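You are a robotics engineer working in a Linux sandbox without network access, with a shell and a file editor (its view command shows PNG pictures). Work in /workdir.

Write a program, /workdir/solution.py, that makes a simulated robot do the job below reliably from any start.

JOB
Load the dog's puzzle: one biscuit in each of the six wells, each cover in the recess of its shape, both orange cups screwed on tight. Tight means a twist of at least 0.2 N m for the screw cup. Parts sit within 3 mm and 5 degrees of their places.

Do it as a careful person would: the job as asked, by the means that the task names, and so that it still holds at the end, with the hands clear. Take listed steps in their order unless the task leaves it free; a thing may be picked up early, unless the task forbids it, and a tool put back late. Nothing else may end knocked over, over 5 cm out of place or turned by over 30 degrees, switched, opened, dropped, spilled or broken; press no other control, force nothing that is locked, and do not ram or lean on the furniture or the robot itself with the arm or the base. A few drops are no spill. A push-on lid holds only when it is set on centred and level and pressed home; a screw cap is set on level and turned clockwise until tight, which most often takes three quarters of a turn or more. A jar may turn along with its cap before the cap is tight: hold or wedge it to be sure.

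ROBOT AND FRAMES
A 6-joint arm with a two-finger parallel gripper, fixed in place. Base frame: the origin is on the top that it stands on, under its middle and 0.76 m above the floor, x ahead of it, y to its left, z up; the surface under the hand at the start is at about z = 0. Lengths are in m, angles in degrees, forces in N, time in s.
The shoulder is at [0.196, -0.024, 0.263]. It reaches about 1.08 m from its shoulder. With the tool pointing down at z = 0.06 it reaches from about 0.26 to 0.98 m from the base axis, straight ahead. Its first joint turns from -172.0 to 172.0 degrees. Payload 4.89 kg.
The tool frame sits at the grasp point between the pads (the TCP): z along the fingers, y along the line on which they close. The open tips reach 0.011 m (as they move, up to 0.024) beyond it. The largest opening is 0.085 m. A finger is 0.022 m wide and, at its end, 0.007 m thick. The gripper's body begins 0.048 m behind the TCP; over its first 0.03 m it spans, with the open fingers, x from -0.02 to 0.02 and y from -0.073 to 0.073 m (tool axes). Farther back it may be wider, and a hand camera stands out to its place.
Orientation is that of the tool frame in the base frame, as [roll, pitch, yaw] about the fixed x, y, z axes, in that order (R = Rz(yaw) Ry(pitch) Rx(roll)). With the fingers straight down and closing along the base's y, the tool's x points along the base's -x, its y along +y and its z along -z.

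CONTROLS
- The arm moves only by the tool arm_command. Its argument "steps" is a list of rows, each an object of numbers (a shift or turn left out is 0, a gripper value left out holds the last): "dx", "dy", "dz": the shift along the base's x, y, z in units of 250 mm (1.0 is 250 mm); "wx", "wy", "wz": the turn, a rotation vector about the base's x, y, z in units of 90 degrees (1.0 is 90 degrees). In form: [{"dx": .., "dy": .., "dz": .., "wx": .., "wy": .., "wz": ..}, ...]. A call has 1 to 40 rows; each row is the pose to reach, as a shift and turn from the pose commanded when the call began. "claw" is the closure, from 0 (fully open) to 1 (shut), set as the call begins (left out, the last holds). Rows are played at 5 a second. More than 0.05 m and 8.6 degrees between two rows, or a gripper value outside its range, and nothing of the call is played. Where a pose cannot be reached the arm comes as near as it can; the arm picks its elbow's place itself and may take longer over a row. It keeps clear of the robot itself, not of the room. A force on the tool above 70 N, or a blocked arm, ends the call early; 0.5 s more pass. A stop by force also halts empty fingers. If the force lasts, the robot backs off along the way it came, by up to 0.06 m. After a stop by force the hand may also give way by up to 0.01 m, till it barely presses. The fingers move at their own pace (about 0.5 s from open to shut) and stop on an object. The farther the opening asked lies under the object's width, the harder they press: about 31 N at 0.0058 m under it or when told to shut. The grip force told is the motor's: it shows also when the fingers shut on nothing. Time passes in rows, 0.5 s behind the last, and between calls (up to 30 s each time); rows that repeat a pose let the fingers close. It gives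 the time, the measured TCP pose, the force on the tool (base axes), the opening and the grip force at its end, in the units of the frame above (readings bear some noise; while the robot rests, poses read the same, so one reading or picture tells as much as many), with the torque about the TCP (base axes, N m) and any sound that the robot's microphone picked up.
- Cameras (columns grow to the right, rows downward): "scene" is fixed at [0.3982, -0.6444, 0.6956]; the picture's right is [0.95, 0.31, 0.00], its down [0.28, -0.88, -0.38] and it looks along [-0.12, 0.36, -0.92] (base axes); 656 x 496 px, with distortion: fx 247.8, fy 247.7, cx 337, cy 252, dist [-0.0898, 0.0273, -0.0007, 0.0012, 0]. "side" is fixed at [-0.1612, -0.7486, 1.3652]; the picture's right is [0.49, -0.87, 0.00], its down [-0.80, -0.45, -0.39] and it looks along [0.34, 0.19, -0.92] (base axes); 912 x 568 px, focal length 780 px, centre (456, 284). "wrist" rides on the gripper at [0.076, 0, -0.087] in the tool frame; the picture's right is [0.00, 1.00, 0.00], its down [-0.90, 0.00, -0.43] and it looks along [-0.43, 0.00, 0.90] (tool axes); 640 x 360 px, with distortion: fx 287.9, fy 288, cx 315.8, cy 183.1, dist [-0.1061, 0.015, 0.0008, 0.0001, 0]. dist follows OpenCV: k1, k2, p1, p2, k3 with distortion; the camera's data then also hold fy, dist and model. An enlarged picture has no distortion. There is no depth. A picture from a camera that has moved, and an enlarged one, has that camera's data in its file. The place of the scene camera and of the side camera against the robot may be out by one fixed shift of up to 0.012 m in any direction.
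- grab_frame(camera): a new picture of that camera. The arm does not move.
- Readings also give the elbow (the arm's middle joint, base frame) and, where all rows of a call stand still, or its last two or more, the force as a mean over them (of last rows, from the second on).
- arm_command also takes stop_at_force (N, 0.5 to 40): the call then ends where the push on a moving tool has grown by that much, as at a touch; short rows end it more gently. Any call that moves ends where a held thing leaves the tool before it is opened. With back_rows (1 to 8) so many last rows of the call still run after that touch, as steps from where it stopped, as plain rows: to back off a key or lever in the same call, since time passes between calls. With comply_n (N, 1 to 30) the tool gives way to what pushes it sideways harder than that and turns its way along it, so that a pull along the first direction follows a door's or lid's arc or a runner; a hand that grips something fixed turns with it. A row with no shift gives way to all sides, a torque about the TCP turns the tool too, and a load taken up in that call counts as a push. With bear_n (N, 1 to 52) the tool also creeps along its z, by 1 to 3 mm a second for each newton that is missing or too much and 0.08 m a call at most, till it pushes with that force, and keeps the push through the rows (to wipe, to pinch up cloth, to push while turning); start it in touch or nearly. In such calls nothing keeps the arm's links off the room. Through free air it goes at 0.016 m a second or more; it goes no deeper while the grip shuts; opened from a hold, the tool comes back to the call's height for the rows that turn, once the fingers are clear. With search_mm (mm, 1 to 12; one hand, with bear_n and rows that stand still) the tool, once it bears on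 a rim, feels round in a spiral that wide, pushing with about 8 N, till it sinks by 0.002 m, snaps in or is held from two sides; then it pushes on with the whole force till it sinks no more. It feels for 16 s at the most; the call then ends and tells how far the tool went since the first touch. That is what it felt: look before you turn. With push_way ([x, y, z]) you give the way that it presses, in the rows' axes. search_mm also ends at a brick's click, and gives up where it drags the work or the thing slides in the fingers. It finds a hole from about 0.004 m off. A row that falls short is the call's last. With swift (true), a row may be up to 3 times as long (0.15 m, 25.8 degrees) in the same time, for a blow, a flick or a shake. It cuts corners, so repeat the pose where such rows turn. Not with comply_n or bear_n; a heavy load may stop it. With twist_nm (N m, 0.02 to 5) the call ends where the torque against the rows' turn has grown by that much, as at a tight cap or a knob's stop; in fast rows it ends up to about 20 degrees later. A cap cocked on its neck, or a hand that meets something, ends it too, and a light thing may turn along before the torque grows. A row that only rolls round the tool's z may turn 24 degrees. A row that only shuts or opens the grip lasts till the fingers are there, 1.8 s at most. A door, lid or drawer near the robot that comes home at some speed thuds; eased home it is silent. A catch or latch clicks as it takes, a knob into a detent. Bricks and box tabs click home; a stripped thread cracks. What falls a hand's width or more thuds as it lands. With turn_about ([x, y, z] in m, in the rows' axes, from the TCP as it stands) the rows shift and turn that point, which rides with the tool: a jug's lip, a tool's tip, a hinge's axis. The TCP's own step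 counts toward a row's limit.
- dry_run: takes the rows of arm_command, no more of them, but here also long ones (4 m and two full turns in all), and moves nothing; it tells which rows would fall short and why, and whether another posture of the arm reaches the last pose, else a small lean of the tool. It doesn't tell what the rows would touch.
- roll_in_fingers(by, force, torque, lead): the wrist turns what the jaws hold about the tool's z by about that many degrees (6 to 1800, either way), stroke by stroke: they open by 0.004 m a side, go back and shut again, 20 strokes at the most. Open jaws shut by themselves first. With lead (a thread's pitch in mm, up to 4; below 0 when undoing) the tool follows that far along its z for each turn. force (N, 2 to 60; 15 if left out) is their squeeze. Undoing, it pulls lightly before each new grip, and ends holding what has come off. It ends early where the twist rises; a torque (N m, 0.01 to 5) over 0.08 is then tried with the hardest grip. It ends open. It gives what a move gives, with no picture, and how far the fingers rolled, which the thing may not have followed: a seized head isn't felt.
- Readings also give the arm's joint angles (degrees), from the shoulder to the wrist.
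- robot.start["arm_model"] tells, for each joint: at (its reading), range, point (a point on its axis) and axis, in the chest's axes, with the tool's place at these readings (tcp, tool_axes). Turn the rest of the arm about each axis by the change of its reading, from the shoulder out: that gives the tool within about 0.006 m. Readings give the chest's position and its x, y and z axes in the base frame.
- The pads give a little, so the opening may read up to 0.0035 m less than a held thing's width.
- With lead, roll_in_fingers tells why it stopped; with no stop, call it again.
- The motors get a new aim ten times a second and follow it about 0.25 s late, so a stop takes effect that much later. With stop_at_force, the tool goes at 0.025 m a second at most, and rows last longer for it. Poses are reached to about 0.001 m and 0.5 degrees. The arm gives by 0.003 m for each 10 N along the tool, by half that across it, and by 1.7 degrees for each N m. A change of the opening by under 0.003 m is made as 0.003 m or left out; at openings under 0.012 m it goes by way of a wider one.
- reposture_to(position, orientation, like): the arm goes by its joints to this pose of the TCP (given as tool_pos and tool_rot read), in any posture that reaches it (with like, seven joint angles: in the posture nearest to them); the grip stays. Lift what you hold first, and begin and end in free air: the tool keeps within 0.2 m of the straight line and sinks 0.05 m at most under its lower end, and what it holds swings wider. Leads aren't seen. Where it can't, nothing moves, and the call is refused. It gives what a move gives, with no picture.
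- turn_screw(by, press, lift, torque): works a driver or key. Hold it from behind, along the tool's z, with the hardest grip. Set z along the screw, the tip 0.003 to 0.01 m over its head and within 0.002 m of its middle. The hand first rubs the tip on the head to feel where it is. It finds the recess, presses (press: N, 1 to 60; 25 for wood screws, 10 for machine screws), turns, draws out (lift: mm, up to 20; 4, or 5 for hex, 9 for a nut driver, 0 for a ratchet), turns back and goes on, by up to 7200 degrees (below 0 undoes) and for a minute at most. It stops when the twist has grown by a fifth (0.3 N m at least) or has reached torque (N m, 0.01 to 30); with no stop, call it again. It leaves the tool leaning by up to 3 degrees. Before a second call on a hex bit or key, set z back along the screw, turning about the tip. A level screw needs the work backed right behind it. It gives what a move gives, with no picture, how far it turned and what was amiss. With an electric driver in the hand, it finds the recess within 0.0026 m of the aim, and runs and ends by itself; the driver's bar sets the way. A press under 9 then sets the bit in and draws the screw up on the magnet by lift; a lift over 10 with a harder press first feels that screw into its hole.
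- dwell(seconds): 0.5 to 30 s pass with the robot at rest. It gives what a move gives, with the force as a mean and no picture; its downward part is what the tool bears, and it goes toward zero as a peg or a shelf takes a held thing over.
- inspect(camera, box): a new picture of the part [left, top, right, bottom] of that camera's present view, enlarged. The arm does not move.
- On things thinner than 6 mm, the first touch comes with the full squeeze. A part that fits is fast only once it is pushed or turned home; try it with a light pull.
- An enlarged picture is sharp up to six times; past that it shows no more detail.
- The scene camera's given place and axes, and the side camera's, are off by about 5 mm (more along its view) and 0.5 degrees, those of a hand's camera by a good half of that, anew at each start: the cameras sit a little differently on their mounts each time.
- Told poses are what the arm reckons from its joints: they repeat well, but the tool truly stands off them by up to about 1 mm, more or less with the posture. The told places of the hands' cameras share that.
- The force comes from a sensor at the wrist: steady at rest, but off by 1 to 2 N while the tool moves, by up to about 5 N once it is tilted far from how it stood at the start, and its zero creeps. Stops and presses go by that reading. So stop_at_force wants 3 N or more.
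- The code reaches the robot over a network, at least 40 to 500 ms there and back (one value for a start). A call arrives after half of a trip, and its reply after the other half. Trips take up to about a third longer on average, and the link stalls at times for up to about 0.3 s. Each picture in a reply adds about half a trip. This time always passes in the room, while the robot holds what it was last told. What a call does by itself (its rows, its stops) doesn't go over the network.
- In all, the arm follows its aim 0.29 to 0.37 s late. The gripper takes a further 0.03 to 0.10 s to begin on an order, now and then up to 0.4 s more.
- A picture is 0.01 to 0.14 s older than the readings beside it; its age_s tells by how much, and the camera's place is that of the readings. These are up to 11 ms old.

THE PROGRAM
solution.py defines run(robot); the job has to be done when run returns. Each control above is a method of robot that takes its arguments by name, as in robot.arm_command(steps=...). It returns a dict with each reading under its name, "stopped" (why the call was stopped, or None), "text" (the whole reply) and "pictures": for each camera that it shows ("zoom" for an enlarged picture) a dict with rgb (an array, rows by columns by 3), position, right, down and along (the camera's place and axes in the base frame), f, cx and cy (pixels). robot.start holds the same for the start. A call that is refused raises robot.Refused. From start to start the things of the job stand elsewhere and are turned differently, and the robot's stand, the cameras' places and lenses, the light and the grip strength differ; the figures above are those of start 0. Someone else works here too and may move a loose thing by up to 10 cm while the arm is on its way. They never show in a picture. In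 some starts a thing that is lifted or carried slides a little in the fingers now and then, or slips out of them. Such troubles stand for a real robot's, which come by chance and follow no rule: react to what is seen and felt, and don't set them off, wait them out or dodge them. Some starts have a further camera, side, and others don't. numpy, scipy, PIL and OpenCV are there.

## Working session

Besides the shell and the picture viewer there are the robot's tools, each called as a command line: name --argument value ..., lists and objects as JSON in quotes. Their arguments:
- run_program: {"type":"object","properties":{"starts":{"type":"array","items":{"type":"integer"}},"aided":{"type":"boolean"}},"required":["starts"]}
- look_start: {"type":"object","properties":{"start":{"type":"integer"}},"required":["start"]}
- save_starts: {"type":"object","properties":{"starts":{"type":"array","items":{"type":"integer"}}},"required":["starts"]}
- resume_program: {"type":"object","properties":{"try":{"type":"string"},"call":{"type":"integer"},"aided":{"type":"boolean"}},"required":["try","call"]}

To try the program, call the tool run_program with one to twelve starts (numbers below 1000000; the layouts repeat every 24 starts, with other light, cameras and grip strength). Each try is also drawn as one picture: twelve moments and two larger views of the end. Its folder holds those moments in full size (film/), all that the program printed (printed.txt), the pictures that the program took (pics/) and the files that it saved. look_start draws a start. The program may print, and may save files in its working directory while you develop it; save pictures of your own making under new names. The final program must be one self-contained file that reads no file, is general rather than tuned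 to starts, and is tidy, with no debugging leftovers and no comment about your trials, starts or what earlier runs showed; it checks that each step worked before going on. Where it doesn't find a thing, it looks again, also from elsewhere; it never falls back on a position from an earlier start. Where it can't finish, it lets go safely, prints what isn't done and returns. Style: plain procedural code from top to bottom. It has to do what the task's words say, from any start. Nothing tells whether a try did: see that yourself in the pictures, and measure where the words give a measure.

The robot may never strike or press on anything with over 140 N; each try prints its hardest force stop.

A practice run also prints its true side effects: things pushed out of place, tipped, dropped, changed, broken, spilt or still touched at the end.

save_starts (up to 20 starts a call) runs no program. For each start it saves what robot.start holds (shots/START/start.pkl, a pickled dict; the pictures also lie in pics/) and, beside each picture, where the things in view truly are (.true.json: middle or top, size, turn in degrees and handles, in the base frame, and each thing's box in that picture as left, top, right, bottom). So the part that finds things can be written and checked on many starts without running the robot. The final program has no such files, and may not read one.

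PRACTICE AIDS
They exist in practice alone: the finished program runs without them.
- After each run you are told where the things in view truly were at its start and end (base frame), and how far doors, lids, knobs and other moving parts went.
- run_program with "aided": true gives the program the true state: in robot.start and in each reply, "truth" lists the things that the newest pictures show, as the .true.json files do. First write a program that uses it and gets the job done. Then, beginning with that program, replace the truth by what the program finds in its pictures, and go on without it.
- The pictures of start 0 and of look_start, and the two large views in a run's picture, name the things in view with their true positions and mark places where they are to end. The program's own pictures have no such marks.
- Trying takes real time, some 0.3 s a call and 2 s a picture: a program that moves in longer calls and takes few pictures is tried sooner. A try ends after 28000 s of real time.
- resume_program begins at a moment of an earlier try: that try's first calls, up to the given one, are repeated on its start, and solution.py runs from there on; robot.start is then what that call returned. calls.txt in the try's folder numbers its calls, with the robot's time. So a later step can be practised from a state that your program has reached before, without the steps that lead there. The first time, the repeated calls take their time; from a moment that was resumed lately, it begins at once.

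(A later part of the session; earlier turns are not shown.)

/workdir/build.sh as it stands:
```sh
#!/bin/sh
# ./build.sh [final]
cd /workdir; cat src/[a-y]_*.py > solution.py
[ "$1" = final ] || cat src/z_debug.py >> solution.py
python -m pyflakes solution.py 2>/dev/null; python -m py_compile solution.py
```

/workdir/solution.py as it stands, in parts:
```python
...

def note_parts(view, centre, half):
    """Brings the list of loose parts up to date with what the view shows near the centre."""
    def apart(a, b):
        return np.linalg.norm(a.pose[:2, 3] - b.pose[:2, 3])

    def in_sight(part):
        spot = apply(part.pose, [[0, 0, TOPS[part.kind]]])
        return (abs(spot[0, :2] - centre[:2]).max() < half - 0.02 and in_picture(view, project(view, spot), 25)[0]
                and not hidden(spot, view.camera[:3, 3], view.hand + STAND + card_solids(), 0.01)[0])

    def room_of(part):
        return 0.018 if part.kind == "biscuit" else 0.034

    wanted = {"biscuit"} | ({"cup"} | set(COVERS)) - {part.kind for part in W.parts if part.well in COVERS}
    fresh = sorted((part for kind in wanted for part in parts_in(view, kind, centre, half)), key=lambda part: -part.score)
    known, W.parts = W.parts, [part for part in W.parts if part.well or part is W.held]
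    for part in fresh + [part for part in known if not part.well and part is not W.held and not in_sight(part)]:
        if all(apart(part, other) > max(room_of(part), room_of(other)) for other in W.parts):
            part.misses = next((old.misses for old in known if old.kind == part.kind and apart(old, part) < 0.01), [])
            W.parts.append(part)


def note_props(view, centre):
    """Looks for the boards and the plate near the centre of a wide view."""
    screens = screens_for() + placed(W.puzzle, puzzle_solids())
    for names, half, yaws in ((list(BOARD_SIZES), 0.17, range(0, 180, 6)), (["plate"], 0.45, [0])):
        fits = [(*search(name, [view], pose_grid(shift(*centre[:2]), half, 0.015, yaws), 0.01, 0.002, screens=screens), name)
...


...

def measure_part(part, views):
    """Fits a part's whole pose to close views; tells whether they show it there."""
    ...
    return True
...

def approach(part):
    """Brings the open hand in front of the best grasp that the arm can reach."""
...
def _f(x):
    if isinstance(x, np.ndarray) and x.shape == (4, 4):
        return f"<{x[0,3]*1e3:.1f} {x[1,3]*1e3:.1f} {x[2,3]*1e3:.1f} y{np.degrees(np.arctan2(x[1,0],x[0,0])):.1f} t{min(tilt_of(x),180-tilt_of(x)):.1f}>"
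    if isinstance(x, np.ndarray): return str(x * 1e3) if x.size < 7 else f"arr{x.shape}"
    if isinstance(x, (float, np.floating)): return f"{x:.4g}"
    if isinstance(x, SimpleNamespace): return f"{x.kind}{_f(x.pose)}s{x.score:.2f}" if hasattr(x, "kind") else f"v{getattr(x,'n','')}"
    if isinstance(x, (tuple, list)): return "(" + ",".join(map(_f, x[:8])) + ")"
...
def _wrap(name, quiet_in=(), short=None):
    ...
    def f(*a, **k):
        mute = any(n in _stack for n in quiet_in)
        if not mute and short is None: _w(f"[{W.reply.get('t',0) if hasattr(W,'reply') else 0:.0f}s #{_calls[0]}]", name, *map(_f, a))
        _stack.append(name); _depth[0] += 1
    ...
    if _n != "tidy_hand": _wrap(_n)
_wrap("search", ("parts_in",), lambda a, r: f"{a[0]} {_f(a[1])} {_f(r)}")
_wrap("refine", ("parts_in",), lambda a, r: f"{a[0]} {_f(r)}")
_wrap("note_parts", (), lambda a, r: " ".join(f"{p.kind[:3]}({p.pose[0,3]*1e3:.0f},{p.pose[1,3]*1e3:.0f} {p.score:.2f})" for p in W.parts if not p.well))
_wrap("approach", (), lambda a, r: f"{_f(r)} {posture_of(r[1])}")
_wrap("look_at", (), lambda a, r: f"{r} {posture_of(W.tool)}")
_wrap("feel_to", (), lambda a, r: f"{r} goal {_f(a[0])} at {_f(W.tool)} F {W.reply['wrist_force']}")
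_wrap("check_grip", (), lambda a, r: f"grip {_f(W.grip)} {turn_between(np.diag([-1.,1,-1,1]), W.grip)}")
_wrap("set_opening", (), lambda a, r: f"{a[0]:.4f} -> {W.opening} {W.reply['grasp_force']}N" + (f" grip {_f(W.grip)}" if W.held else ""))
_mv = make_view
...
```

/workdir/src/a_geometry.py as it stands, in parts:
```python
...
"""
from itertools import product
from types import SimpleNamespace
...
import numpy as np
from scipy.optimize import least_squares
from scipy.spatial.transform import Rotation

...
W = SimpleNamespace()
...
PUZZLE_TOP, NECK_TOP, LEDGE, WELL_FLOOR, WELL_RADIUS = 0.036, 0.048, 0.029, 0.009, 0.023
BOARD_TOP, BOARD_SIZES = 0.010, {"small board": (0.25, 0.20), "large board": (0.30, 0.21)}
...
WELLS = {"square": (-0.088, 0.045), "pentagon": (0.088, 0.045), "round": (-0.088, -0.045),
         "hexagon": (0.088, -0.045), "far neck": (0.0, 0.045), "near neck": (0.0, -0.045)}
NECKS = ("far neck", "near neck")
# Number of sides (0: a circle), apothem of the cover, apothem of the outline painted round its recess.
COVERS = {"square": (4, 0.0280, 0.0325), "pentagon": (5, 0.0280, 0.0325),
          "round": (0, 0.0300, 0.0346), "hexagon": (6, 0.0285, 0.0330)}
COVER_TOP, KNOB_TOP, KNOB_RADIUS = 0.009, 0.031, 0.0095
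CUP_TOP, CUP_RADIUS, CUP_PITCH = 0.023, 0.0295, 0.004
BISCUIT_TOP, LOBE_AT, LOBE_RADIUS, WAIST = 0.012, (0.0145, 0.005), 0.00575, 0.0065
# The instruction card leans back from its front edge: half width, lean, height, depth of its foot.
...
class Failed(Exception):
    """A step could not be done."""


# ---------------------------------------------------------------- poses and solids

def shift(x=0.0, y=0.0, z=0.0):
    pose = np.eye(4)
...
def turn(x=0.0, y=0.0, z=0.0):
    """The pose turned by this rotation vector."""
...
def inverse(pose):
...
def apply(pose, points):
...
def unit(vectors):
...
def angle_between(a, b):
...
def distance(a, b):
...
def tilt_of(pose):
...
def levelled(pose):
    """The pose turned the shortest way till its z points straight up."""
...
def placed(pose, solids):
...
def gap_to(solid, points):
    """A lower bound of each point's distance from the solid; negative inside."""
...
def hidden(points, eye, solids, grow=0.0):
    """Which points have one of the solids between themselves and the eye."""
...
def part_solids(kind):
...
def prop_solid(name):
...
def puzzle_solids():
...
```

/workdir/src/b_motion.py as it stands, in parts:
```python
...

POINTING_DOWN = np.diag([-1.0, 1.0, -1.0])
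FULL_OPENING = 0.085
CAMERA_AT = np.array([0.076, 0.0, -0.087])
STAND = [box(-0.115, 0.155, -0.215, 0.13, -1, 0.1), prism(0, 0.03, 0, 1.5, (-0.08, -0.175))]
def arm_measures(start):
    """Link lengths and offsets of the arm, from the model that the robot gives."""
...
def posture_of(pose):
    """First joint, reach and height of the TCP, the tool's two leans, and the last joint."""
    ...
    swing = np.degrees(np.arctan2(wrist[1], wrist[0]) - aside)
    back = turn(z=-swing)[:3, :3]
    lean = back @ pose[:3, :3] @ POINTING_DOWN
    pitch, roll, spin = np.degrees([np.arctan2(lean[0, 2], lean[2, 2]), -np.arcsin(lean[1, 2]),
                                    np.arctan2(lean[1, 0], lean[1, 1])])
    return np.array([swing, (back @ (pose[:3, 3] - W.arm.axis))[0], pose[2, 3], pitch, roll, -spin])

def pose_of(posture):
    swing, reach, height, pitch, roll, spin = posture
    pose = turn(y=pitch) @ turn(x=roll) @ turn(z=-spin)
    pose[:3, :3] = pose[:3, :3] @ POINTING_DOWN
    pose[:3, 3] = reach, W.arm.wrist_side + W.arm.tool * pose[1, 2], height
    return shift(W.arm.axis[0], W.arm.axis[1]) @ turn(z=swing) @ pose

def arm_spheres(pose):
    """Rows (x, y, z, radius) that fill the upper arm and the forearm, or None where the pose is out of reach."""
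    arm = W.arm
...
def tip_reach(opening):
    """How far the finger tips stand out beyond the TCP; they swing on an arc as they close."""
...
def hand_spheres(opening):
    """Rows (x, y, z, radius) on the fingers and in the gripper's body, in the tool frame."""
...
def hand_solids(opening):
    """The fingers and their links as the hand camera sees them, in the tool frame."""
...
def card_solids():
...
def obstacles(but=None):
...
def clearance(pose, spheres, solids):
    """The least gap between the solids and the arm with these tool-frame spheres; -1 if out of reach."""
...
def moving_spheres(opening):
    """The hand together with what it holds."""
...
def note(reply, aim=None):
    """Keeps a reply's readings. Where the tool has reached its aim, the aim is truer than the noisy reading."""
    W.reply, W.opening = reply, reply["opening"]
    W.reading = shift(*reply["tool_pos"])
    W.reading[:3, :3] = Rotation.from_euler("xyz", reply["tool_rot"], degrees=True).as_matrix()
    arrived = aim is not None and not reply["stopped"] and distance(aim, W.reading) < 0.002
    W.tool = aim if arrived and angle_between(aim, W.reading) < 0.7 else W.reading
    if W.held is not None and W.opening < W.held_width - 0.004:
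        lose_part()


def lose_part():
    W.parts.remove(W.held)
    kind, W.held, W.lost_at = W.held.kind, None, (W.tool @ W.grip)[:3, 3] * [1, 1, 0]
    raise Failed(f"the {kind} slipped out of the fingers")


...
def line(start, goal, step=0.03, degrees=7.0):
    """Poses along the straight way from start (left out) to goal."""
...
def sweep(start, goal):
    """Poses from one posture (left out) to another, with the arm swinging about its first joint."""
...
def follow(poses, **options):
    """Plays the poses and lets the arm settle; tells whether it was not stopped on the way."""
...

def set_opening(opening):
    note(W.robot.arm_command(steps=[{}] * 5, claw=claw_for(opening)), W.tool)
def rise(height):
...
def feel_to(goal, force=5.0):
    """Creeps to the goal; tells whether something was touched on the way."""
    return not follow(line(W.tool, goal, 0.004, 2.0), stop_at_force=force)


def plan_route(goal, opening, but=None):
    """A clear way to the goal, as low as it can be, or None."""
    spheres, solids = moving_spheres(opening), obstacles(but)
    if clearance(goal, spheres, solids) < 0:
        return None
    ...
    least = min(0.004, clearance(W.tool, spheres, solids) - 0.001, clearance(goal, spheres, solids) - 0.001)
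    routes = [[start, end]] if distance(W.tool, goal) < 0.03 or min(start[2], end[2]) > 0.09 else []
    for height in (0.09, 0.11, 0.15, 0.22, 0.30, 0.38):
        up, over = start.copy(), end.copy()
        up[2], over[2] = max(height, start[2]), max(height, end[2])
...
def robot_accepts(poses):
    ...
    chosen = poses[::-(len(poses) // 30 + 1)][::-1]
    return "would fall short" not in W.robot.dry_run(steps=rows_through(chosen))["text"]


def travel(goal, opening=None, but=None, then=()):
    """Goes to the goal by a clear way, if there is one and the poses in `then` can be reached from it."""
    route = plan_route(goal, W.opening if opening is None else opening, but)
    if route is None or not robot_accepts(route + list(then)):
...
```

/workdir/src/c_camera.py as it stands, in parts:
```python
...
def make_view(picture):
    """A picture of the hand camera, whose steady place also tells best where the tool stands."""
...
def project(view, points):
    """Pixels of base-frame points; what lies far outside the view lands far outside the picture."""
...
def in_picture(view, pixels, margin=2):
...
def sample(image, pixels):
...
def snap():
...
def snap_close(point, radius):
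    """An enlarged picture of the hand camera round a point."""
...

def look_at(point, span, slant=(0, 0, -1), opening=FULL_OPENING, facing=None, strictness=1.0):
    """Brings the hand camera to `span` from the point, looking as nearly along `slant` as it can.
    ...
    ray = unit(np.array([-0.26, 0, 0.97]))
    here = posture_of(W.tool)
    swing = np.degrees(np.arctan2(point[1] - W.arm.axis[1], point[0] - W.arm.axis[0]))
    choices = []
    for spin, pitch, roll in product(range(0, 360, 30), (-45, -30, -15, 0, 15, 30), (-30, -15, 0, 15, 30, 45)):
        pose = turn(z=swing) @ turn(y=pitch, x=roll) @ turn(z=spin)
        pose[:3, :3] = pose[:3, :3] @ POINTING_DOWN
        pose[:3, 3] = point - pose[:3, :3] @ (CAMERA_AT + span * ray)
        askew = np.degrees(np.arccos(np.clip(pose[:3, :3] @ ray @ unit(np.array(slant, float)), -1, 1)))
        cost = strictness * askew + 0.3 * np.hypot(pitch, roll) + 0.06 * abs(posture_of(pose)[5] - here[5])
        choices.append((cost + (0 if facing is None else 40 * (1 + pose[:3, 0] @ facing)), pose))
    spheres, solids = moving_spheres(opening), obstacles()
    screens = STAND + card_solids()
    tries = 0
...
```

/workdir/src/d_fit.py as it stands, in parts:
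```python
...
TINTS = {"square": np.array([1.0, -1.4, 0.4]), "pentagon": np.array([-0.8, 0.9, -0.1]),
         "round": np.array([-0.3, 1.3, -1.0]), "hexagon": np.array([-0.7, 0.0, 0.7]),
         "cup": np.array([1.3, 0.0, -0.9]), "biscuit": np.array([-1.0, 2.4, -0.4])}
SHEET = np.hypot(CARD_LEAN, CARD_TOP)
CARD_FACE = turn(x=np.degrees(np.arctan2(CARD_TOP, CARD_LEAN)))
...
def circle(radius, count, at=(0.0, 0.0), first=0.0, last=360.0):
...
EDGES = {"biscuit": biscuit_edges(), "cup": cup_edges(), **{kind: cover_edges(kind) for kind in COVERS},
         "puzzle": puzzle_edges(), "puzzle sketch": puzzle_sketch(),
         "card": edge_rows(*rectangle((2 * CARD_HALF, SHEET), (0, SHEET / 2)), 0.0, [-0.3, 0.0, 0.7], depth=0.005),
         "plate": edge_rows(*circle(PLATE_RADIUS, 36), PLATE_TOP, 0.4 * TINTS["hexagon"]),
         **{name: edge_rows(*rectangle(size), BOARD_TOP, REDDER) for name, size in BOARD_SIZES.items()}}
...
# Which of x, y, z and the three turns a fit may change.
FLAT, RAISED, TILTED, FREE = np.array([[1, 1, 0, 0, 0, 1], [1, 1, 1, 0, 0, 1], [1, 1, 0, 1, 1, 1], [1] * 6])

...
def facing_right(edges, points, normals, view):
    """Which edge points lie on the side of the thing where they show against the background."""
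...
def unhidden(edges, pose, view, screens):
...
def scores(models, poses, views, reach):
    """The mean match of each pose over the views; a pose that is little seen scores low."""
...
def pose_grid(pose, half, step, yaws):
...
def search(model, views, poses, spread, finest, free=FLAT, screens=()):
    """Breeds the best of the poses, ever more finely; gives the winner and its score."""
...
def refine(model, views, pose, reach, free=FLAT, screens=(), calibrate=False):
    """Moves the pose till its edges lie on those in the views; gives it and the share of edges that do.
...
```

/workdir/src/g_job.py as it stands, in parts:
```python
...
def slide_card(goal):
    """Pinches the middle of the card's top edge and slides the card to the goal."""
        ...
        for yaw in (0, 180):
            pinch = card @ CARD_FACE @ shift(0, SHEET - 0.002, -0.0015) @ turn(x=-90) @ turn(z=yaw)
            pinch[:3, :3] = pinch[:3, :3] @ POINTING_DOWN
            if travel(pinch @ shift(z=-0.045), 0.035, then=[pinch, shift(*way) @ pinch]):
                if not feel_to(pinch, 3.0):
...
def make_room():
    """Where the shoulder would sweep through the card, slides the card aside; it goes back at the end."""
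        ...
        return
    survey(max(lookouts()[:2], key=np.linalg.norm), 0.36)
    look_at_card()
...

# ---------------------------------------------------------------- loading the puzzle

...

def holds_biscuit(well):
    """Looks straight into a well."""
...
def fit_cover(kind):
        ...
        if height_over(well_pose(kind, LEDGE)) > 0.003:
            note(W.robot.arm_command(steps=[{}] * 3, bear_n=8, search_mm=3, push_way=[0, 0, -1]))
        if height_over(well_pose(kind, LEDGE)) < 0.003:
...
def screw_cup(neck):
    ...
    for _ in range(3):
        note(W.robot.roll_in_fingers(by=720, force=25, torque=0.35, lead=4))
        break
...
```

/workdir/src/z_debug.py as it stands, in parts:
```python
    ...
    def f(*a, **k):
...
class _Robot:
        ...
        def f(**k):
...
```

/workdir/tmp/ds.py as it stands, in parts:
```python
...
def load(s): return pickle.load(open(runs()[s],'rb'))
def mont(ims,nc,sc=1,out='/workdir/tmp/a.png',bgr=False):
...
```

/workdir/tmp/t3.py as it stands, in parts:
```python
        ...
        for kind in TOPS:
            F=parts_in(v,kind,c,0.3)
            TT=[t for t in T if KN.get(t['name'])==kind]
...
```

View /workdir/tmp/a.png

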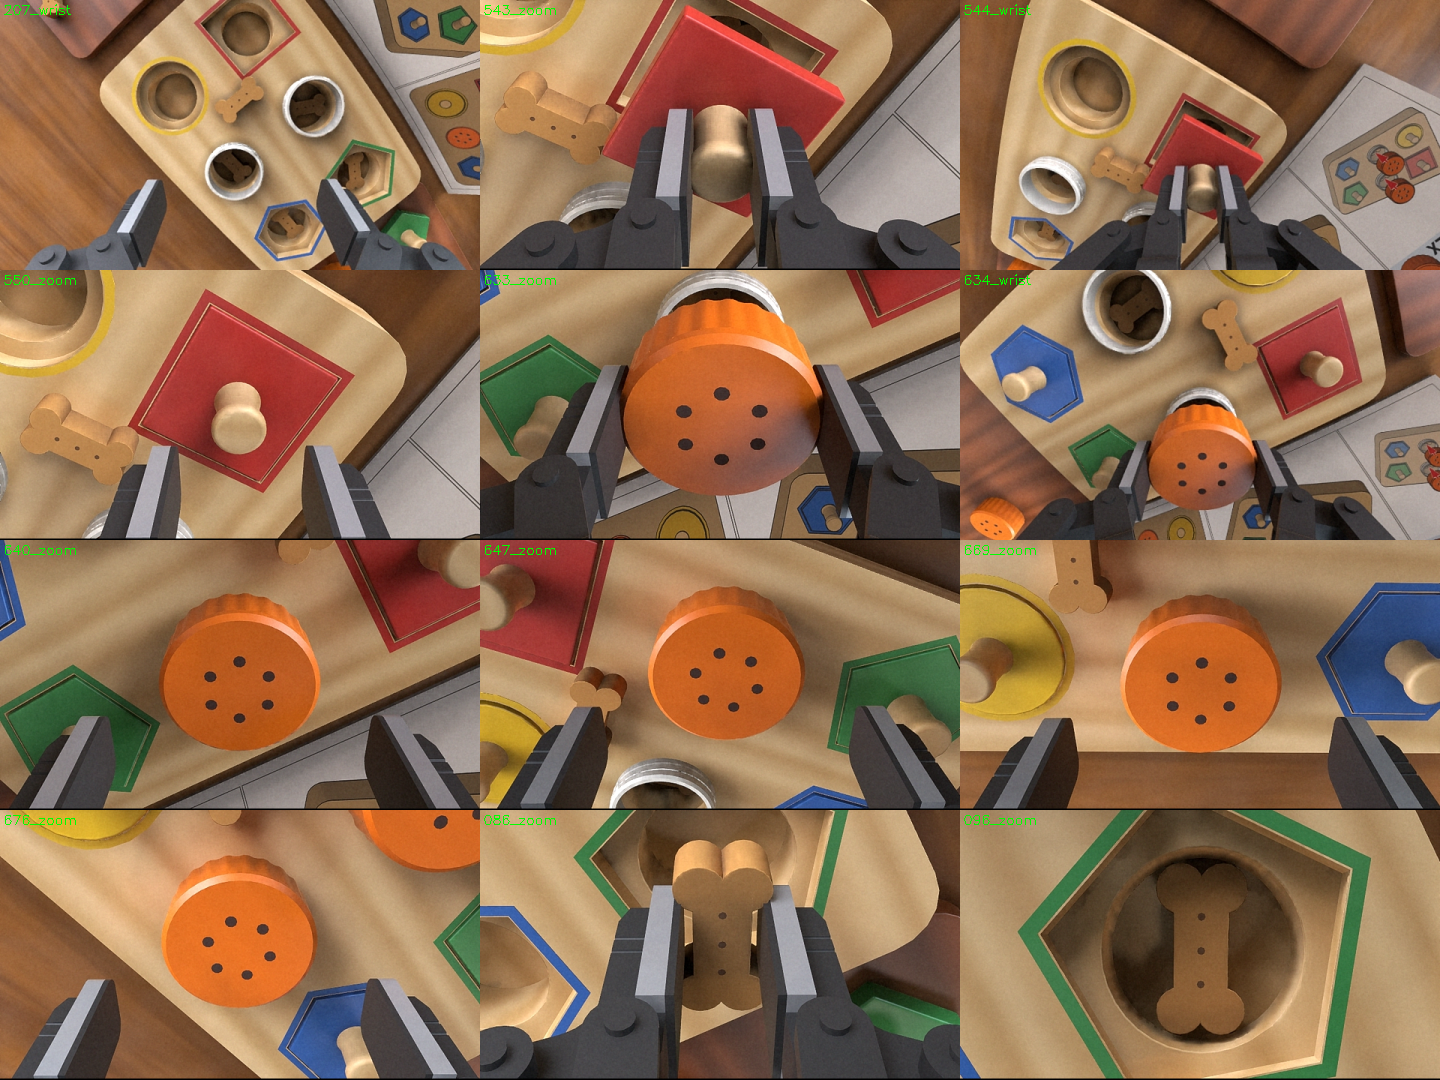

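```bash
cd /workdir/tmp; cat > lib.py <<'E'
import sys,glob,types,pickle,json,os,time
from ds import *
src=''.join(open(f).read() for f in sorted(glob.glob('/workdir/src/[a-y]_*.py')))
exec(compile(src,'sol','exec'),globals())
np.set_printoptions(precision=2,suppress=True,linewidth=200)
def run_dir(name): return sorted(glob.glob(f'/workdir/runs/{name}*'))[-1]
def dump(name):
    d=run_dir(name); D=pickle.load(open(d+'/dump.pkl','rb'))
    P=[f for f in sorted(glob.glob(d+'/pics/*.png'),key=lambda f:int(os.path.basename(f).split('_')[0])) if 'wrist' in f or 'zoom' in f]
    js=[json.load(open(f[:-4]+'.json')) for f in P]
    k=0
    for e in D:
        for j in range(k,len(P)):
            c=js[j]; c=c.get('camera',c) if isinstance(c.get('camera'),dict) else c
            if np.allclose(c['position'],e['pic']['position'],atol=2e-4) and abs(c['f']-e['pic']['f'])<1: e['file']=P[j];k=j+1;break
    return D
def restore(e,start=None):
    vars(W).update(random=np.random.default_rng(0),mount_error=e['he'],puzzle=e['puzzle'],card=e['card'],props=dict(e['props']),prop_scores={},white=e['white'],
       parts=[SimpleNamespace(kind=k,pose=p,score=s,well=w,misses=[]) for k,p,s,w in e['parts']],held=None,lost_at=None,opening=e['opening'],reading=e['tool'],tool=e['tool'],mountings=[],grip=e['grip'])
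    if not hasattr(W,'arm'): W.arm=arm_measures(pickle.load(open('/workdir/shots/0/start.pkl','rb')))
    if e['held']: W.held=min((p for p in W.parts if p.kind==e['held']),key=lambda p:(p.well is not None,-p.score))
    rgb=cv2.imread(e['file'])[:,:,::-1].copy()
    v=make_view({**e['pic'],'rgb':rgb});v.rgb=rgb;return v
def draw(v,model,pose,im=None,col=(255,0,255),screens=[]):
    im=v.rgb.copy() if im is None else im
    e=unhidden(EDGES[model],pose,v,screens);p=apply(pose,e[:,:3]);n=e[:,3:6]@pose[:3,:3].T
    for q in project(v,p[facing_right(e,p,n,v)]):cv2.circle(im,(int(q[0]*8),int(q[1]*8)),12,col,-1,cv2.LINE_AA,3)
    return im
def yaw_of(p):return np.degrees(np.arctan2(p[1,0],p[0,0]))
def wrap(a,p=360):return (a+p/2)%p-p/2
def fp(x): return f"<{x[0,3]*1e3:.1f} {x[1,3]*1e3:.1f} {x[2,3]*1e3:.1f} y{yaw_of(x):.1f} t{min(tilt_of(x),180-tilt_of(x)):.1f}>"
E
cat > t5.py <<'E'
from lib import *
D=dump('013')
print(len(D),sum('file' in e for e in D))
ims=[]
for e in D:
    if 'check_grip' in e['stack']:
        v=restore(e);k=e['held']
        v.camera=inverse(W.tool)@v.camera;v.hand=hand_solids(W.opening)
        print(k,e['file'][-14:],'prior',fp(W.grip))
        for name,fr in (('flat',FLAT),('slide',np.array([1,0,1,0,1,1])),('free',FREE)):
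            p,s=refine(k,[v],W.grip,0.0015,fr)
            sc=scores([unhidden(EDGES[k],p,v,[])],p[None],[v],0.0005)[0]
            print('   ',name,fp(p),round(s,2),round(sc,2))
            if name=='flat':ims.append(draw(v,k,p))
mont(ims,3,0.75)
E
python t5.py
```

```text
174 174
biscuit s/086_zoom.png prior <0.0 0.0 26.4 y-0.0 t0.0>
    flat <0.3 0.2 26.4 y0.2 t0.0> 0.8 0.21
    slide <1.5 0.0 25.4 y-0.1 t2.2> 0.8 0.26
    free <0.5 0.1 26.5 y0.1 t1.5> 0.8 0.25
biscuit s/115_zoom.png prior <-2.0 -0.0 27.6 y0.0 t8.0>
    flat <-1.6 -0.0 27.6 y-0.4 t8.0> 0.8 0.26
    slide <-2.8 -0.0 29.3 y-0.1 t7.4> 0.78 0.26
    free <-2.8 -0.2 29.3 y-0.1 t7.4> 0.78 0.25
biscuit s/143_zoom.png prior <0.0 -0.0 26.4 y-180.0 t0.0>
    flat <0.5 -0.2 26.4 y179.6 t0.0> 0.79 0.12
    slide <-1.0 -0.0 28.4 y179.5 t0.0> 0.79 0.15
    free <0.2 -0.4 27.0 y179.7 t1.4> 0.79 0.15
biscuit s/171_zoom.png prior <0.0 0.0 26.4 y0.0 t0.0>
    flat <-0.8 -0.2 26.4 y-0.3 t0.0> 0.8 0.28
    slide <-3.9 0.0 30.0 y-0.3 t1.5> 0.79 0.27
    free <-2.8 -0.2 28.8 y-0.2 t0.7> 0.79 0.29
biscuit s/199_zoom.png prior <-4.3 0.0 26.6 y90.0 t16.0>
    flat <-4.1 -0.3 26.6 y89.7 t16.0> 0.79 0.47
    slide <-6.6 0.0 29.4 y89.6 t17.2> 0.8 0.48
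    free <-6.6 -0.1 29.4 y89.5 t17.1> 0.8 0.48
biscuit s/224_zoom.png prior <0.0 0.0 26.4 y-0.0 t0.0>
    flat <1.2 -0.2 26.4 y-0.3 t0.0> 0.8 0.19
    slide <-0.7 0.0 28.8 y-0.5 t0.1> 0.79 0.31
    free <0.3 -0.3 27.9 y-0.2 t0.8> 0.79 0.31
square s/543_zoom.png prior <0.0 0.0 37.4 y120.0 t0.0>
    flat <-0.2 0.7 37.4 y119.5 t0.0> 0.68 0.58
    slide <-0.8 0.0 38.6 y120.5 t0.5> 0.7 0.57
    free <-1.3 0.6 38.9 y120.6 t1.2> 0.68 0.59
pentagon s/566_zoom.png prior <-0.0 0.0 37.4 y90.0 t0.0>
    flat <-0.7 0.5 37.4 y89.8 t0.0> 0.51 0.35
    slide <-1.5 0.0 38.2 y90.8 t3.1> 0.56 0.43
    free <-1.5 0.4 38.4 y90.1 t2.7> 0.51 0.44
round s/588_zoom.png prior <0.0 0.0 37.4 y165.0 t0.0>
    flat <0.2 0.3 37.4 y165.0 t0.0> 0.57 0.47
    slide <-0.4 0.0 38.3 y165.7 t0.6> 0.57 0.47
    free <0.0 -0.1 38.6 y165.0 t2.4> 0.52 0.41
hexagon s/611_zoom.png prior <0.0 0.0 37.4 y-150.0 t0.0>
    flat <-0.5 0.6 37.4 y-149.5 t0.0> 0.66 0.49
    slide <-0.4 0.0 37.3 y-149.6 t0.2> 0.67 0.44
    free <-1.2 0.9 38.4 y-150.4 t1.4> 0.64 0.54
cup s/633_zoom.png prior <0.0 -0.0 26.3 y150.0 t0.0>
    flat <0.1 0.5 26.3 y149.7 t0.0> 0.75 0.69
    slide <0.4 -0.0 25.6 y149.7 t0.3> 0.72 0.62
    free <0.2 0.7 26.4 y149.2 t1.1> 0.75 0.69
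cup s/663_zoom.png prior <-0.0 0.0 26.3 y90.0 t0.0>
    flat <0.4 0.2 26.3 y90.5 t0.0> 0.77 0.72
    slide <0.6 0.0 26.2 y90.5 t0.4> 0.77 0.69
    free <0.3 0.1 26.4 y90.6 t0.2> 0.77 0.73
```

View /workdir/tmp/a.png

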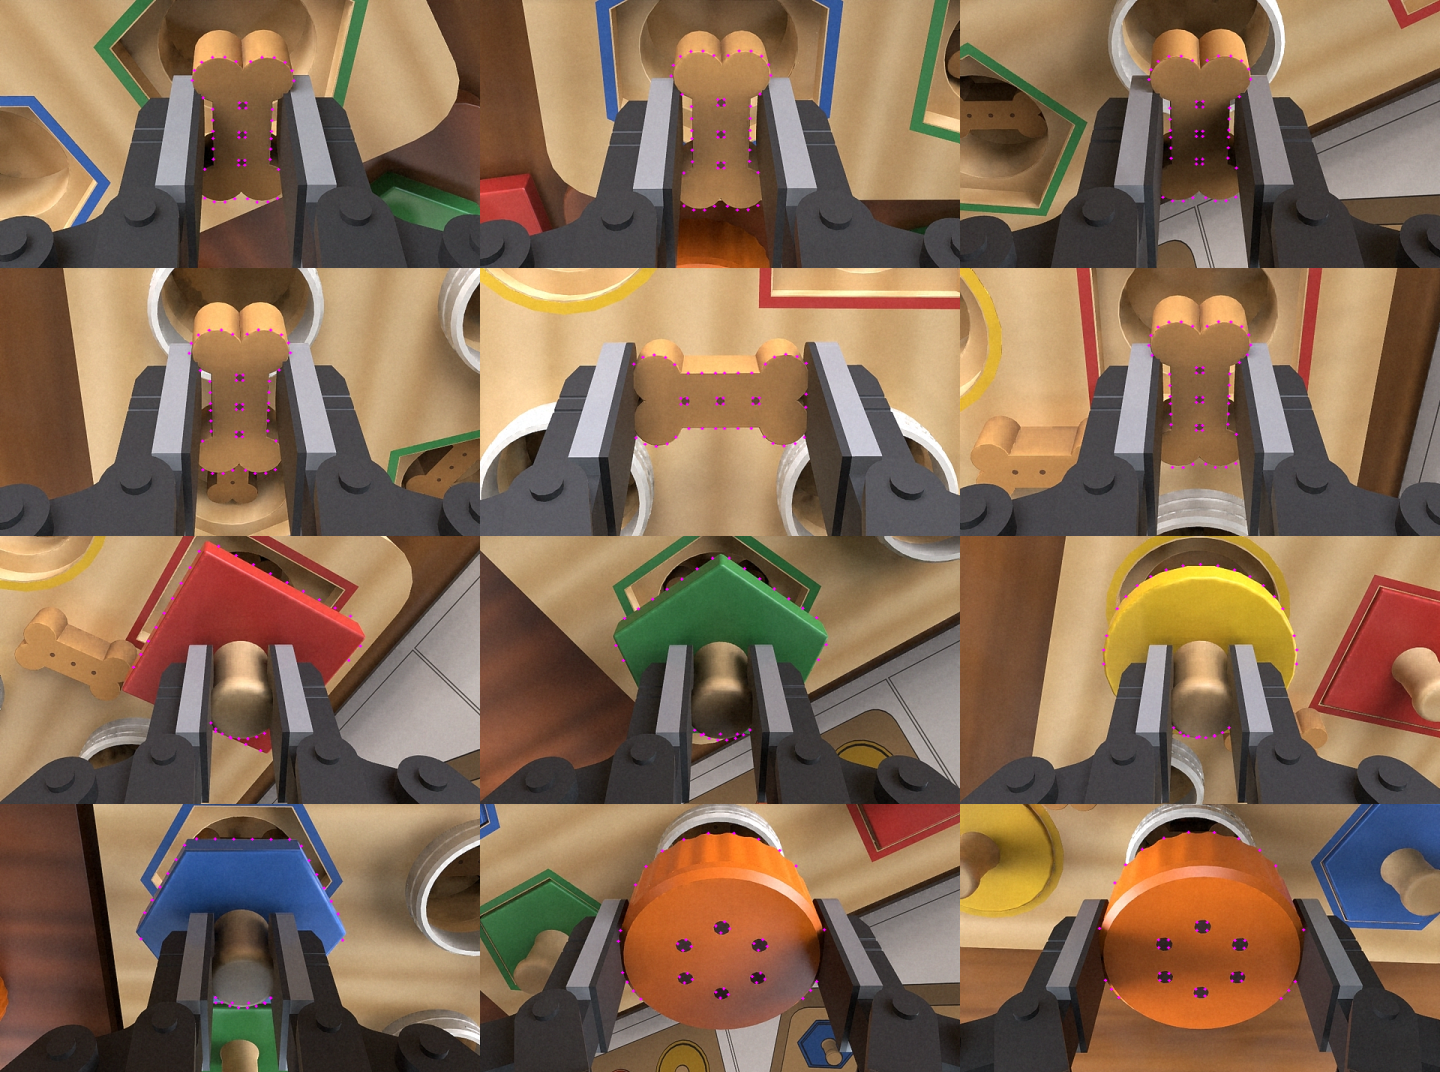

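```bash
cd /workdir; cp -r src src_013; python - <<'E'
import re
def sub(f,a,b,n=1):
    s=open(f).read(); assert s.count(a)>=1,(f,a); open(f,'w').write(s.replace(a,b) if n==0 else s.replace(a,b,n))
A,B,C,Dd,Ee,F='src/a_geometry.py','src/b_motion.py','src/c_camera.py','src/d_fit.py','src/e_find.py','src/f_grasp.py'
sub(A,"from scipy.optimize import least_squares\n","")
sub(A,'''    """A step could not be done."""
''','''    """A step could not be done."""


class Missing(Failed):
    """A thing was looked for everywhere and not found."""
''')
sub(A,"CUP_TOP, CUP_RADIUS, CUP_PITCH = 0.023, 0.0295, 0.004\n","CUP_TOP, CUP_RADIUS, CUP_HOME, CUP_PITCH_MM = 0.023, 0.0295, 0.0365, 4\n")
# motion
sub(B,"POINTING_DOWN = np.diag([-1.0, 1.0, -1.0])\nFULL_OPENING = 0.085\n","POINTING_DOWN = np.diag([-1.0, 1.0, -1.0, 1.0])\nFULL_OPENING = 0.085\n# What the hand carries passes at this height, over everything that can stand on the puzzle.\nCARRY_HEIGHT = 0.067\n")
sub(B,'''    back = turn(z=-swing)[:3, :3]
    lean = back @ pose[:3, :3] @ POINTING_DOWN
''','''    back = turn(z=-swing) @ shift(*-W.arm.axis)
    lean = back @ pose @ POINTING_DOWN
''')
sub(B,"np.array([swing, (back @ (pose[:3, 3] - W.arm.axis))[0], pose[2, 3], pitch, roll, -spin])","np.array([swing, lean[0, 3], pose[2, 3], pitch, roll, -spin])")
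sub(B,'''    pose = turn(y=pitch) @ turn(x=roll) @ turn(z=-spin)
    pose[:3, :3] = pose[:3, :3] @ POINTING_DOWN
''','''    pose = turn(y=pitch) @ turn(x=roll) @ turn(z=-spin) @ POINTING_DOWN
''')
sub(B,'''def arm_spheres(pose):''','''def wrist_turn(pose):
    """How far the last joint has to turn from where it is to reach the pose."""
    return abs(posture_of(pose)[5] - posture_of(W.tool)[5])


def arm_spheres(pose):''')
sub(B,'''    if W.held is not None and W.opening < W.held_width - 0.004:
        lose_part()


def lose_part():
    W.parts.remove(W.held)
    kind, W.held, W.lost_at = W.held.kind, None, (W.tool @ W.grip)[:3, 3] * [1, 1, 0]
    raise Failed(f"the {kind} slipped out of the fingers")
''','''    if W.held is not None and W.opening < W.empty_opening:
        kind = W.held.kind
        let_fall()
        raise Failed(f"the {kind} slipped out of the fingers")


def forget(part):
    W.parts = [other for other in W.parts if other is not part]


def let_fall():
    """Notes that the held part has left the fingers and lies somewhere below them."""
    forget(W.held)
    W.held, W.fell_at = None, (W.tool @ W.grip)[:3, 3] * [1, 1, 0]
''')
sub(B,"line(W.tool, goal, 0.004, 2.0), stop_at_force","line(W.tool, goal, 0.003, 2.0), stop_at_force")
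sub(B,'''    routes = [[start, end]] if distance(W.tool, goal) < 0.03 or min(start[2], end[2]) > 0.09 else []
    for height in (0.09, 0.11, 0.15, 0.22, 0.30, 0.38):
''','''    lowest = CARRY_HEIGHT + spheres[:, 2].max()
    routes = [[start, end]] if distance(W.tool, goal) < 0.03 or min(start[2], end[2]) > lowest else []
    for height in lowest + np.array([0, 0.02, 0.06, 0.13, 0.21, 0.29]):
''')
sub(B,"def plan_route(goal, opening, but=None):","def plan_route(goal, opening):")
sub(B,"moving_spheres(opening), obstacles(but)\n    if clearance(goal","moving_spheres(opening), obstacles()\n    if clearance(goal")
sub(B,"def travel(goal, opening=None, but=None, then=()):","def travel(goal, opening=None, then=()):")
sub(B,"W.opening if opening is None else opening, but)","W.opening if opening is None else opening)")
# camera
sub(C,'''    here = posture_of(W.tool)
    swing =''','''    swing =''')
sub(C,'''        pose = turn(z=swing) @ turn(y=pitch, x=roll) @ turn(z=spin)
        pose[:3, :3] = pose[:3, :3] @ POINTING_DOWN
''','''        pose = turn(z=swing) @ turn(y=pitch, x=roll) @ turn(z=spin) @ POINTING_DOWN
''')
sub(C,"0.06 * abs(posture_of(pose)[5] - here[5])","0.06 * wrist_turn(pose)")
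sub(C,'''def look_at(point, span, slant=(0, 0, -1), opening=FULL_OPENING, facing=None, strictness=1.0):''','''def look_at(point, span, slant=(0, 0, -1), facing=None, strictness=1.0):''')
s=open(C).read(); i=s.index("    spheres, solids = moving_spheres(opening), obstacles()")
open(C,'w').write(s[:i]+'''    opening = W.opening if W.held else FULL_OPENING
    spheres, solids, screens = moving_spheres(opening), obstacles(), STAND + card_solids()
    clear = (pose for _, pose in sorted(choices, key=lambda choice: choice[0])
             if clearance(pose, spheres, solids) > 0.01
             and not hidden(point[None], apply(pose, CAMERA_AT), screens, -0.003))
    return any(travel(pose, None if W.held else opening) for pose in islice(clear, 8))


''')
sub(A,"from itertools import product","from itertools import islice, product")
sub(Dd,'''FLAT, RAISED, TILTED, FREE = np.array([[1, 1, 0, 0, 0, 1], [1, 1, 1, 0, 0, 1], [1, 1, 0, 1, 1, 1], [1] * 6])''',
'''FLAT, RAISED, TILTED, SLIDING, FREE = np.array([[1, 1, 0, 0, 0, 1], [1, 1, 1, 0, 0, 1], [1, 1, 0, 1, 1, 1],
                                                [1, 0, 1, 0, 1, 1], [1, 1, 1, 1, 1, 1]])''')
E
cat > src/e_find.py <<'E'
# ---------------------------------------------------------------- finding the parts

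# The range of hue angles of each kind, which glare hardly changes, and the log colour of the puzzle's wood.
HUES = {"square": (-25, 25), "pentagon": (115, 178), "round": (73, 105), "hexagon": (-165, -105),
        "cup": (33, 72), "biscuit": (50, 76)}
WOOD = np.array([0.17, 0.07, -0.16])
TOPS = {"biscuit": BISCUIT_TOP, "cup": CUP_TOP, **dict.fromkeys(COVERS, COVER_TOP)}


def colours_at(view, points):
    return sample(view.image, project(view, points)[None])[0]


def looks_like(kind, pose, view):
    """Whether the top of a part at this pose has the hue of its kind."""
    spots = circle(0.004, 12)[0] * (3.5, 1) if kind == "biscuit" else circle(0.021, 12)[0]
    colours = colours_at(view, apply(pose, np.c_[spots, np.full(12, TOPS[kind])]))
    red, green, blue = np.median(colours, axis=0) - W.white
    hue = np.degrees(np.arctan2(green - blue, red - green))
    return HUES[kind][0] < hue < HUES[kind][1] and np.hypot(green - blue, red - green) > 0.25


def on_puzzle(points):
    return gap_to(placed(W.puzzle, puzzle_solids())[0], points * [1, 1, 0]) < 0


def ground_under(point):
    """The height of what a thing at this point would lie on."""
    if on_puzzle(point):
        return PUZZLE_TOP
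    boards = [placed(pose, [prop_solid(name)])[0] for name, pose in W.props.items()]
    return BOARD_TOP if any(gap_to(board, point * [1, 1, 0]) < 0 for board in boards) else 0.0


def screens_for(part=None):
    """What can stand between the camera and a thing."""
    screens = STAND + card_solids()
    for other in W.parts:
        if other is not part and other.score > 0.35:
            screens += placed(W.tool @ W.grip if other is W.held else other.pose, part_solids(other.kind))
    return screens


def likely_spots(kind, view, centre, half):
    """Points near the centre where a patch of the kind's colour stands out, the plainest first."""
    step = 0.002
    span = np.arange(-half, half, step)
    grid = np.dstack([*np.meshgrid(span + centre[0], span + centre[1]), np.zeros((len(span), len(span)))])
    wooden = on_puzzle(grid)
    grid[..., 2] = TOPS[kind] + np.where(wooden, PUZZLE_TOP, 0.8 * BOARD_TOP)
    pixels = project(view, grid)
    size = (0.005 if kind == "biscuit" else 0.016) / step
    colours = sample(view.image, pixels)
    patches = cv2.GaussianBlur(colours, (0, 0), size) - cv2.GaussianBlur(colours, (0, 0), 2.5 * size)
    # A biscuit is lighter than the table, but against the puzzle's wood it is only more orange.
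    relief = np.where(wooden, patches @ TINTS["cup" if kind == "biscuit" else kind], patches @ TINTS[kind])
    peaks = (relief == cv2.dilate(relief, np.ones((17, 17)))) & (relief > 0.04) & in_picture(view, pixels, 8)
    spots = grid[peaks][np.argsort(-relief[peaks])]
    return spots[~hidden(spots, view.camera[:3, 3], view.hand + STAND + card_solids(), 0.002)]


def tilts_of(pose, kind):
    """The pose, and others with the top in the same place but leaning."""
    top, angles = shift(z=TOPS[kind]), (15, 30, 42) if kind == "biscuit" else (8, 16)
    leans = [(0, 0)] + [angle * way for angle in angles for way in circle(1, 8)[0]]
    return np.array([pose @ top @ shift(*offset) @ turn(*lean) @ inverse(top) for lean in leans
                     for offset in product((-0.003, 0, 0.003), repeat=2)])


def parts_in(view, kind, centre, half):
    """The parts of this kind that the view shows near the centre, each with its score."""
    found, eye, screens = [], view.camera[:3, 3], STAND + card_solids()
    count, least = (24, 0.3) if kind == "biscuit" else (5, 0.42)
    for spot in likely_spots(kind, view, centre, half)[:count]:
        ground = ground_under(spot)
        spot = spot + (eye - spot) * (ground + TOPS[kind] - spot[2]) / (eye - spot)[2]
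        poses = pose_grid(shift(spot[0], spot[1], ground), 0.009, 0.003, range(0, 180, 12))
        pose, score = search(kind, [view], poses, 0.003, 0.0015, screens=screens)
        if score > least / 3:
            pose, score = search(kind, [view], tilts_of(pose, kind), 0.0025, 0.0008, TILTED, screens)
        if score > least and looks_like(kind, pose, view):
            found.append(SimpleNamespace(kind=kind, pose=pose, score=score, well=None, misses=[]))
    return found


def note_parts(view, centre, half):
    """Brings the list of loose parts up to date with what the view shows near the centre."""
    def apart(a, b):
        return np.linalg.norm(a.pose[:2, 3] - b.pose[:2, 3])

    def in_sight(part):
        spot = apply(part.pose, [[0, 0, TOPS[part.kind]]])
        return (abs(spot[0, :2] - centre[:2]).max() < half - 0.02 and in_picture(view, project(view, spot), 25)[0]
                and not hidden(spot, view.camera[:3, 3], view.hand + STAND + card_solids(), 0.01)[0])

    def same_place(a, b):
        if b.well and a.kind != b.kind:
            return False
        return apart(a, b) < (0.018 if a.kind == b.kind == "biscuit" and not b.well else 0.034)

    wanted = [kind for kind in TOPS if sum(part.kind == kind for part in W.parts if part.well) < COUNTS.get(kind, 1)]
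    fresh = [part for kind in wanted for part in parts_in(view, kind, centre, half)]
    known, W.parts = loose(), [part for part in W.parts if part.well or part is W.held]
    for part in sorted(fresh, key=lambda part: -part.score) + [part for part in known if not in_sight(part)]:
        if not any(same_place(part, other) for other in W.parts):
            part.misses = next((old.misses for old in known if old.kind == part.kind and apart(old, part) < 0.01), [])
            W.parts.append(part)


def loose(kind=None):
    """The loose parts, or those of one kind, the surest and least troublesome first."""
    parts = [part for part in W.parts if kind in (None, part.kind) and not part.well and part is not W.held]
    return sorted(parts, key=lambda part: 0.2 * len(part.misses) - part.score)


def note_props(view, centre):
    """Looks for the boards and the plate near the centre of a wide view."""
    screens = screens_for() + placed(W.puzzle, puzzle_solids())
    for names, half, yaws in ((list(BOARD_SIZES), 0.17, range(0, 180, 6)), (["plate"], 0.45, [0])):
        poses = pose_grid(shift(*centre[:2]), half, 0.015, yaws)
        fits = [(*search(name, [view], poses, 0.01, 0.002, screens=screens), name) for name in names]
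        pose, score, name = max(fits, key=lambda fit: fit[1])
        if score > max(0.2 if name == "plate" else 0.15, W.prop_scores.get(name, 0)):
            W.props[name], W.prop_scores[name] = refine(name, [view], pose, 0.004, screens=screens)[0], score


def survey(point, span, props=False):
    """Looks down on a point of the table and notes what lies round it."""
    if not look_at(point, span):
        return False
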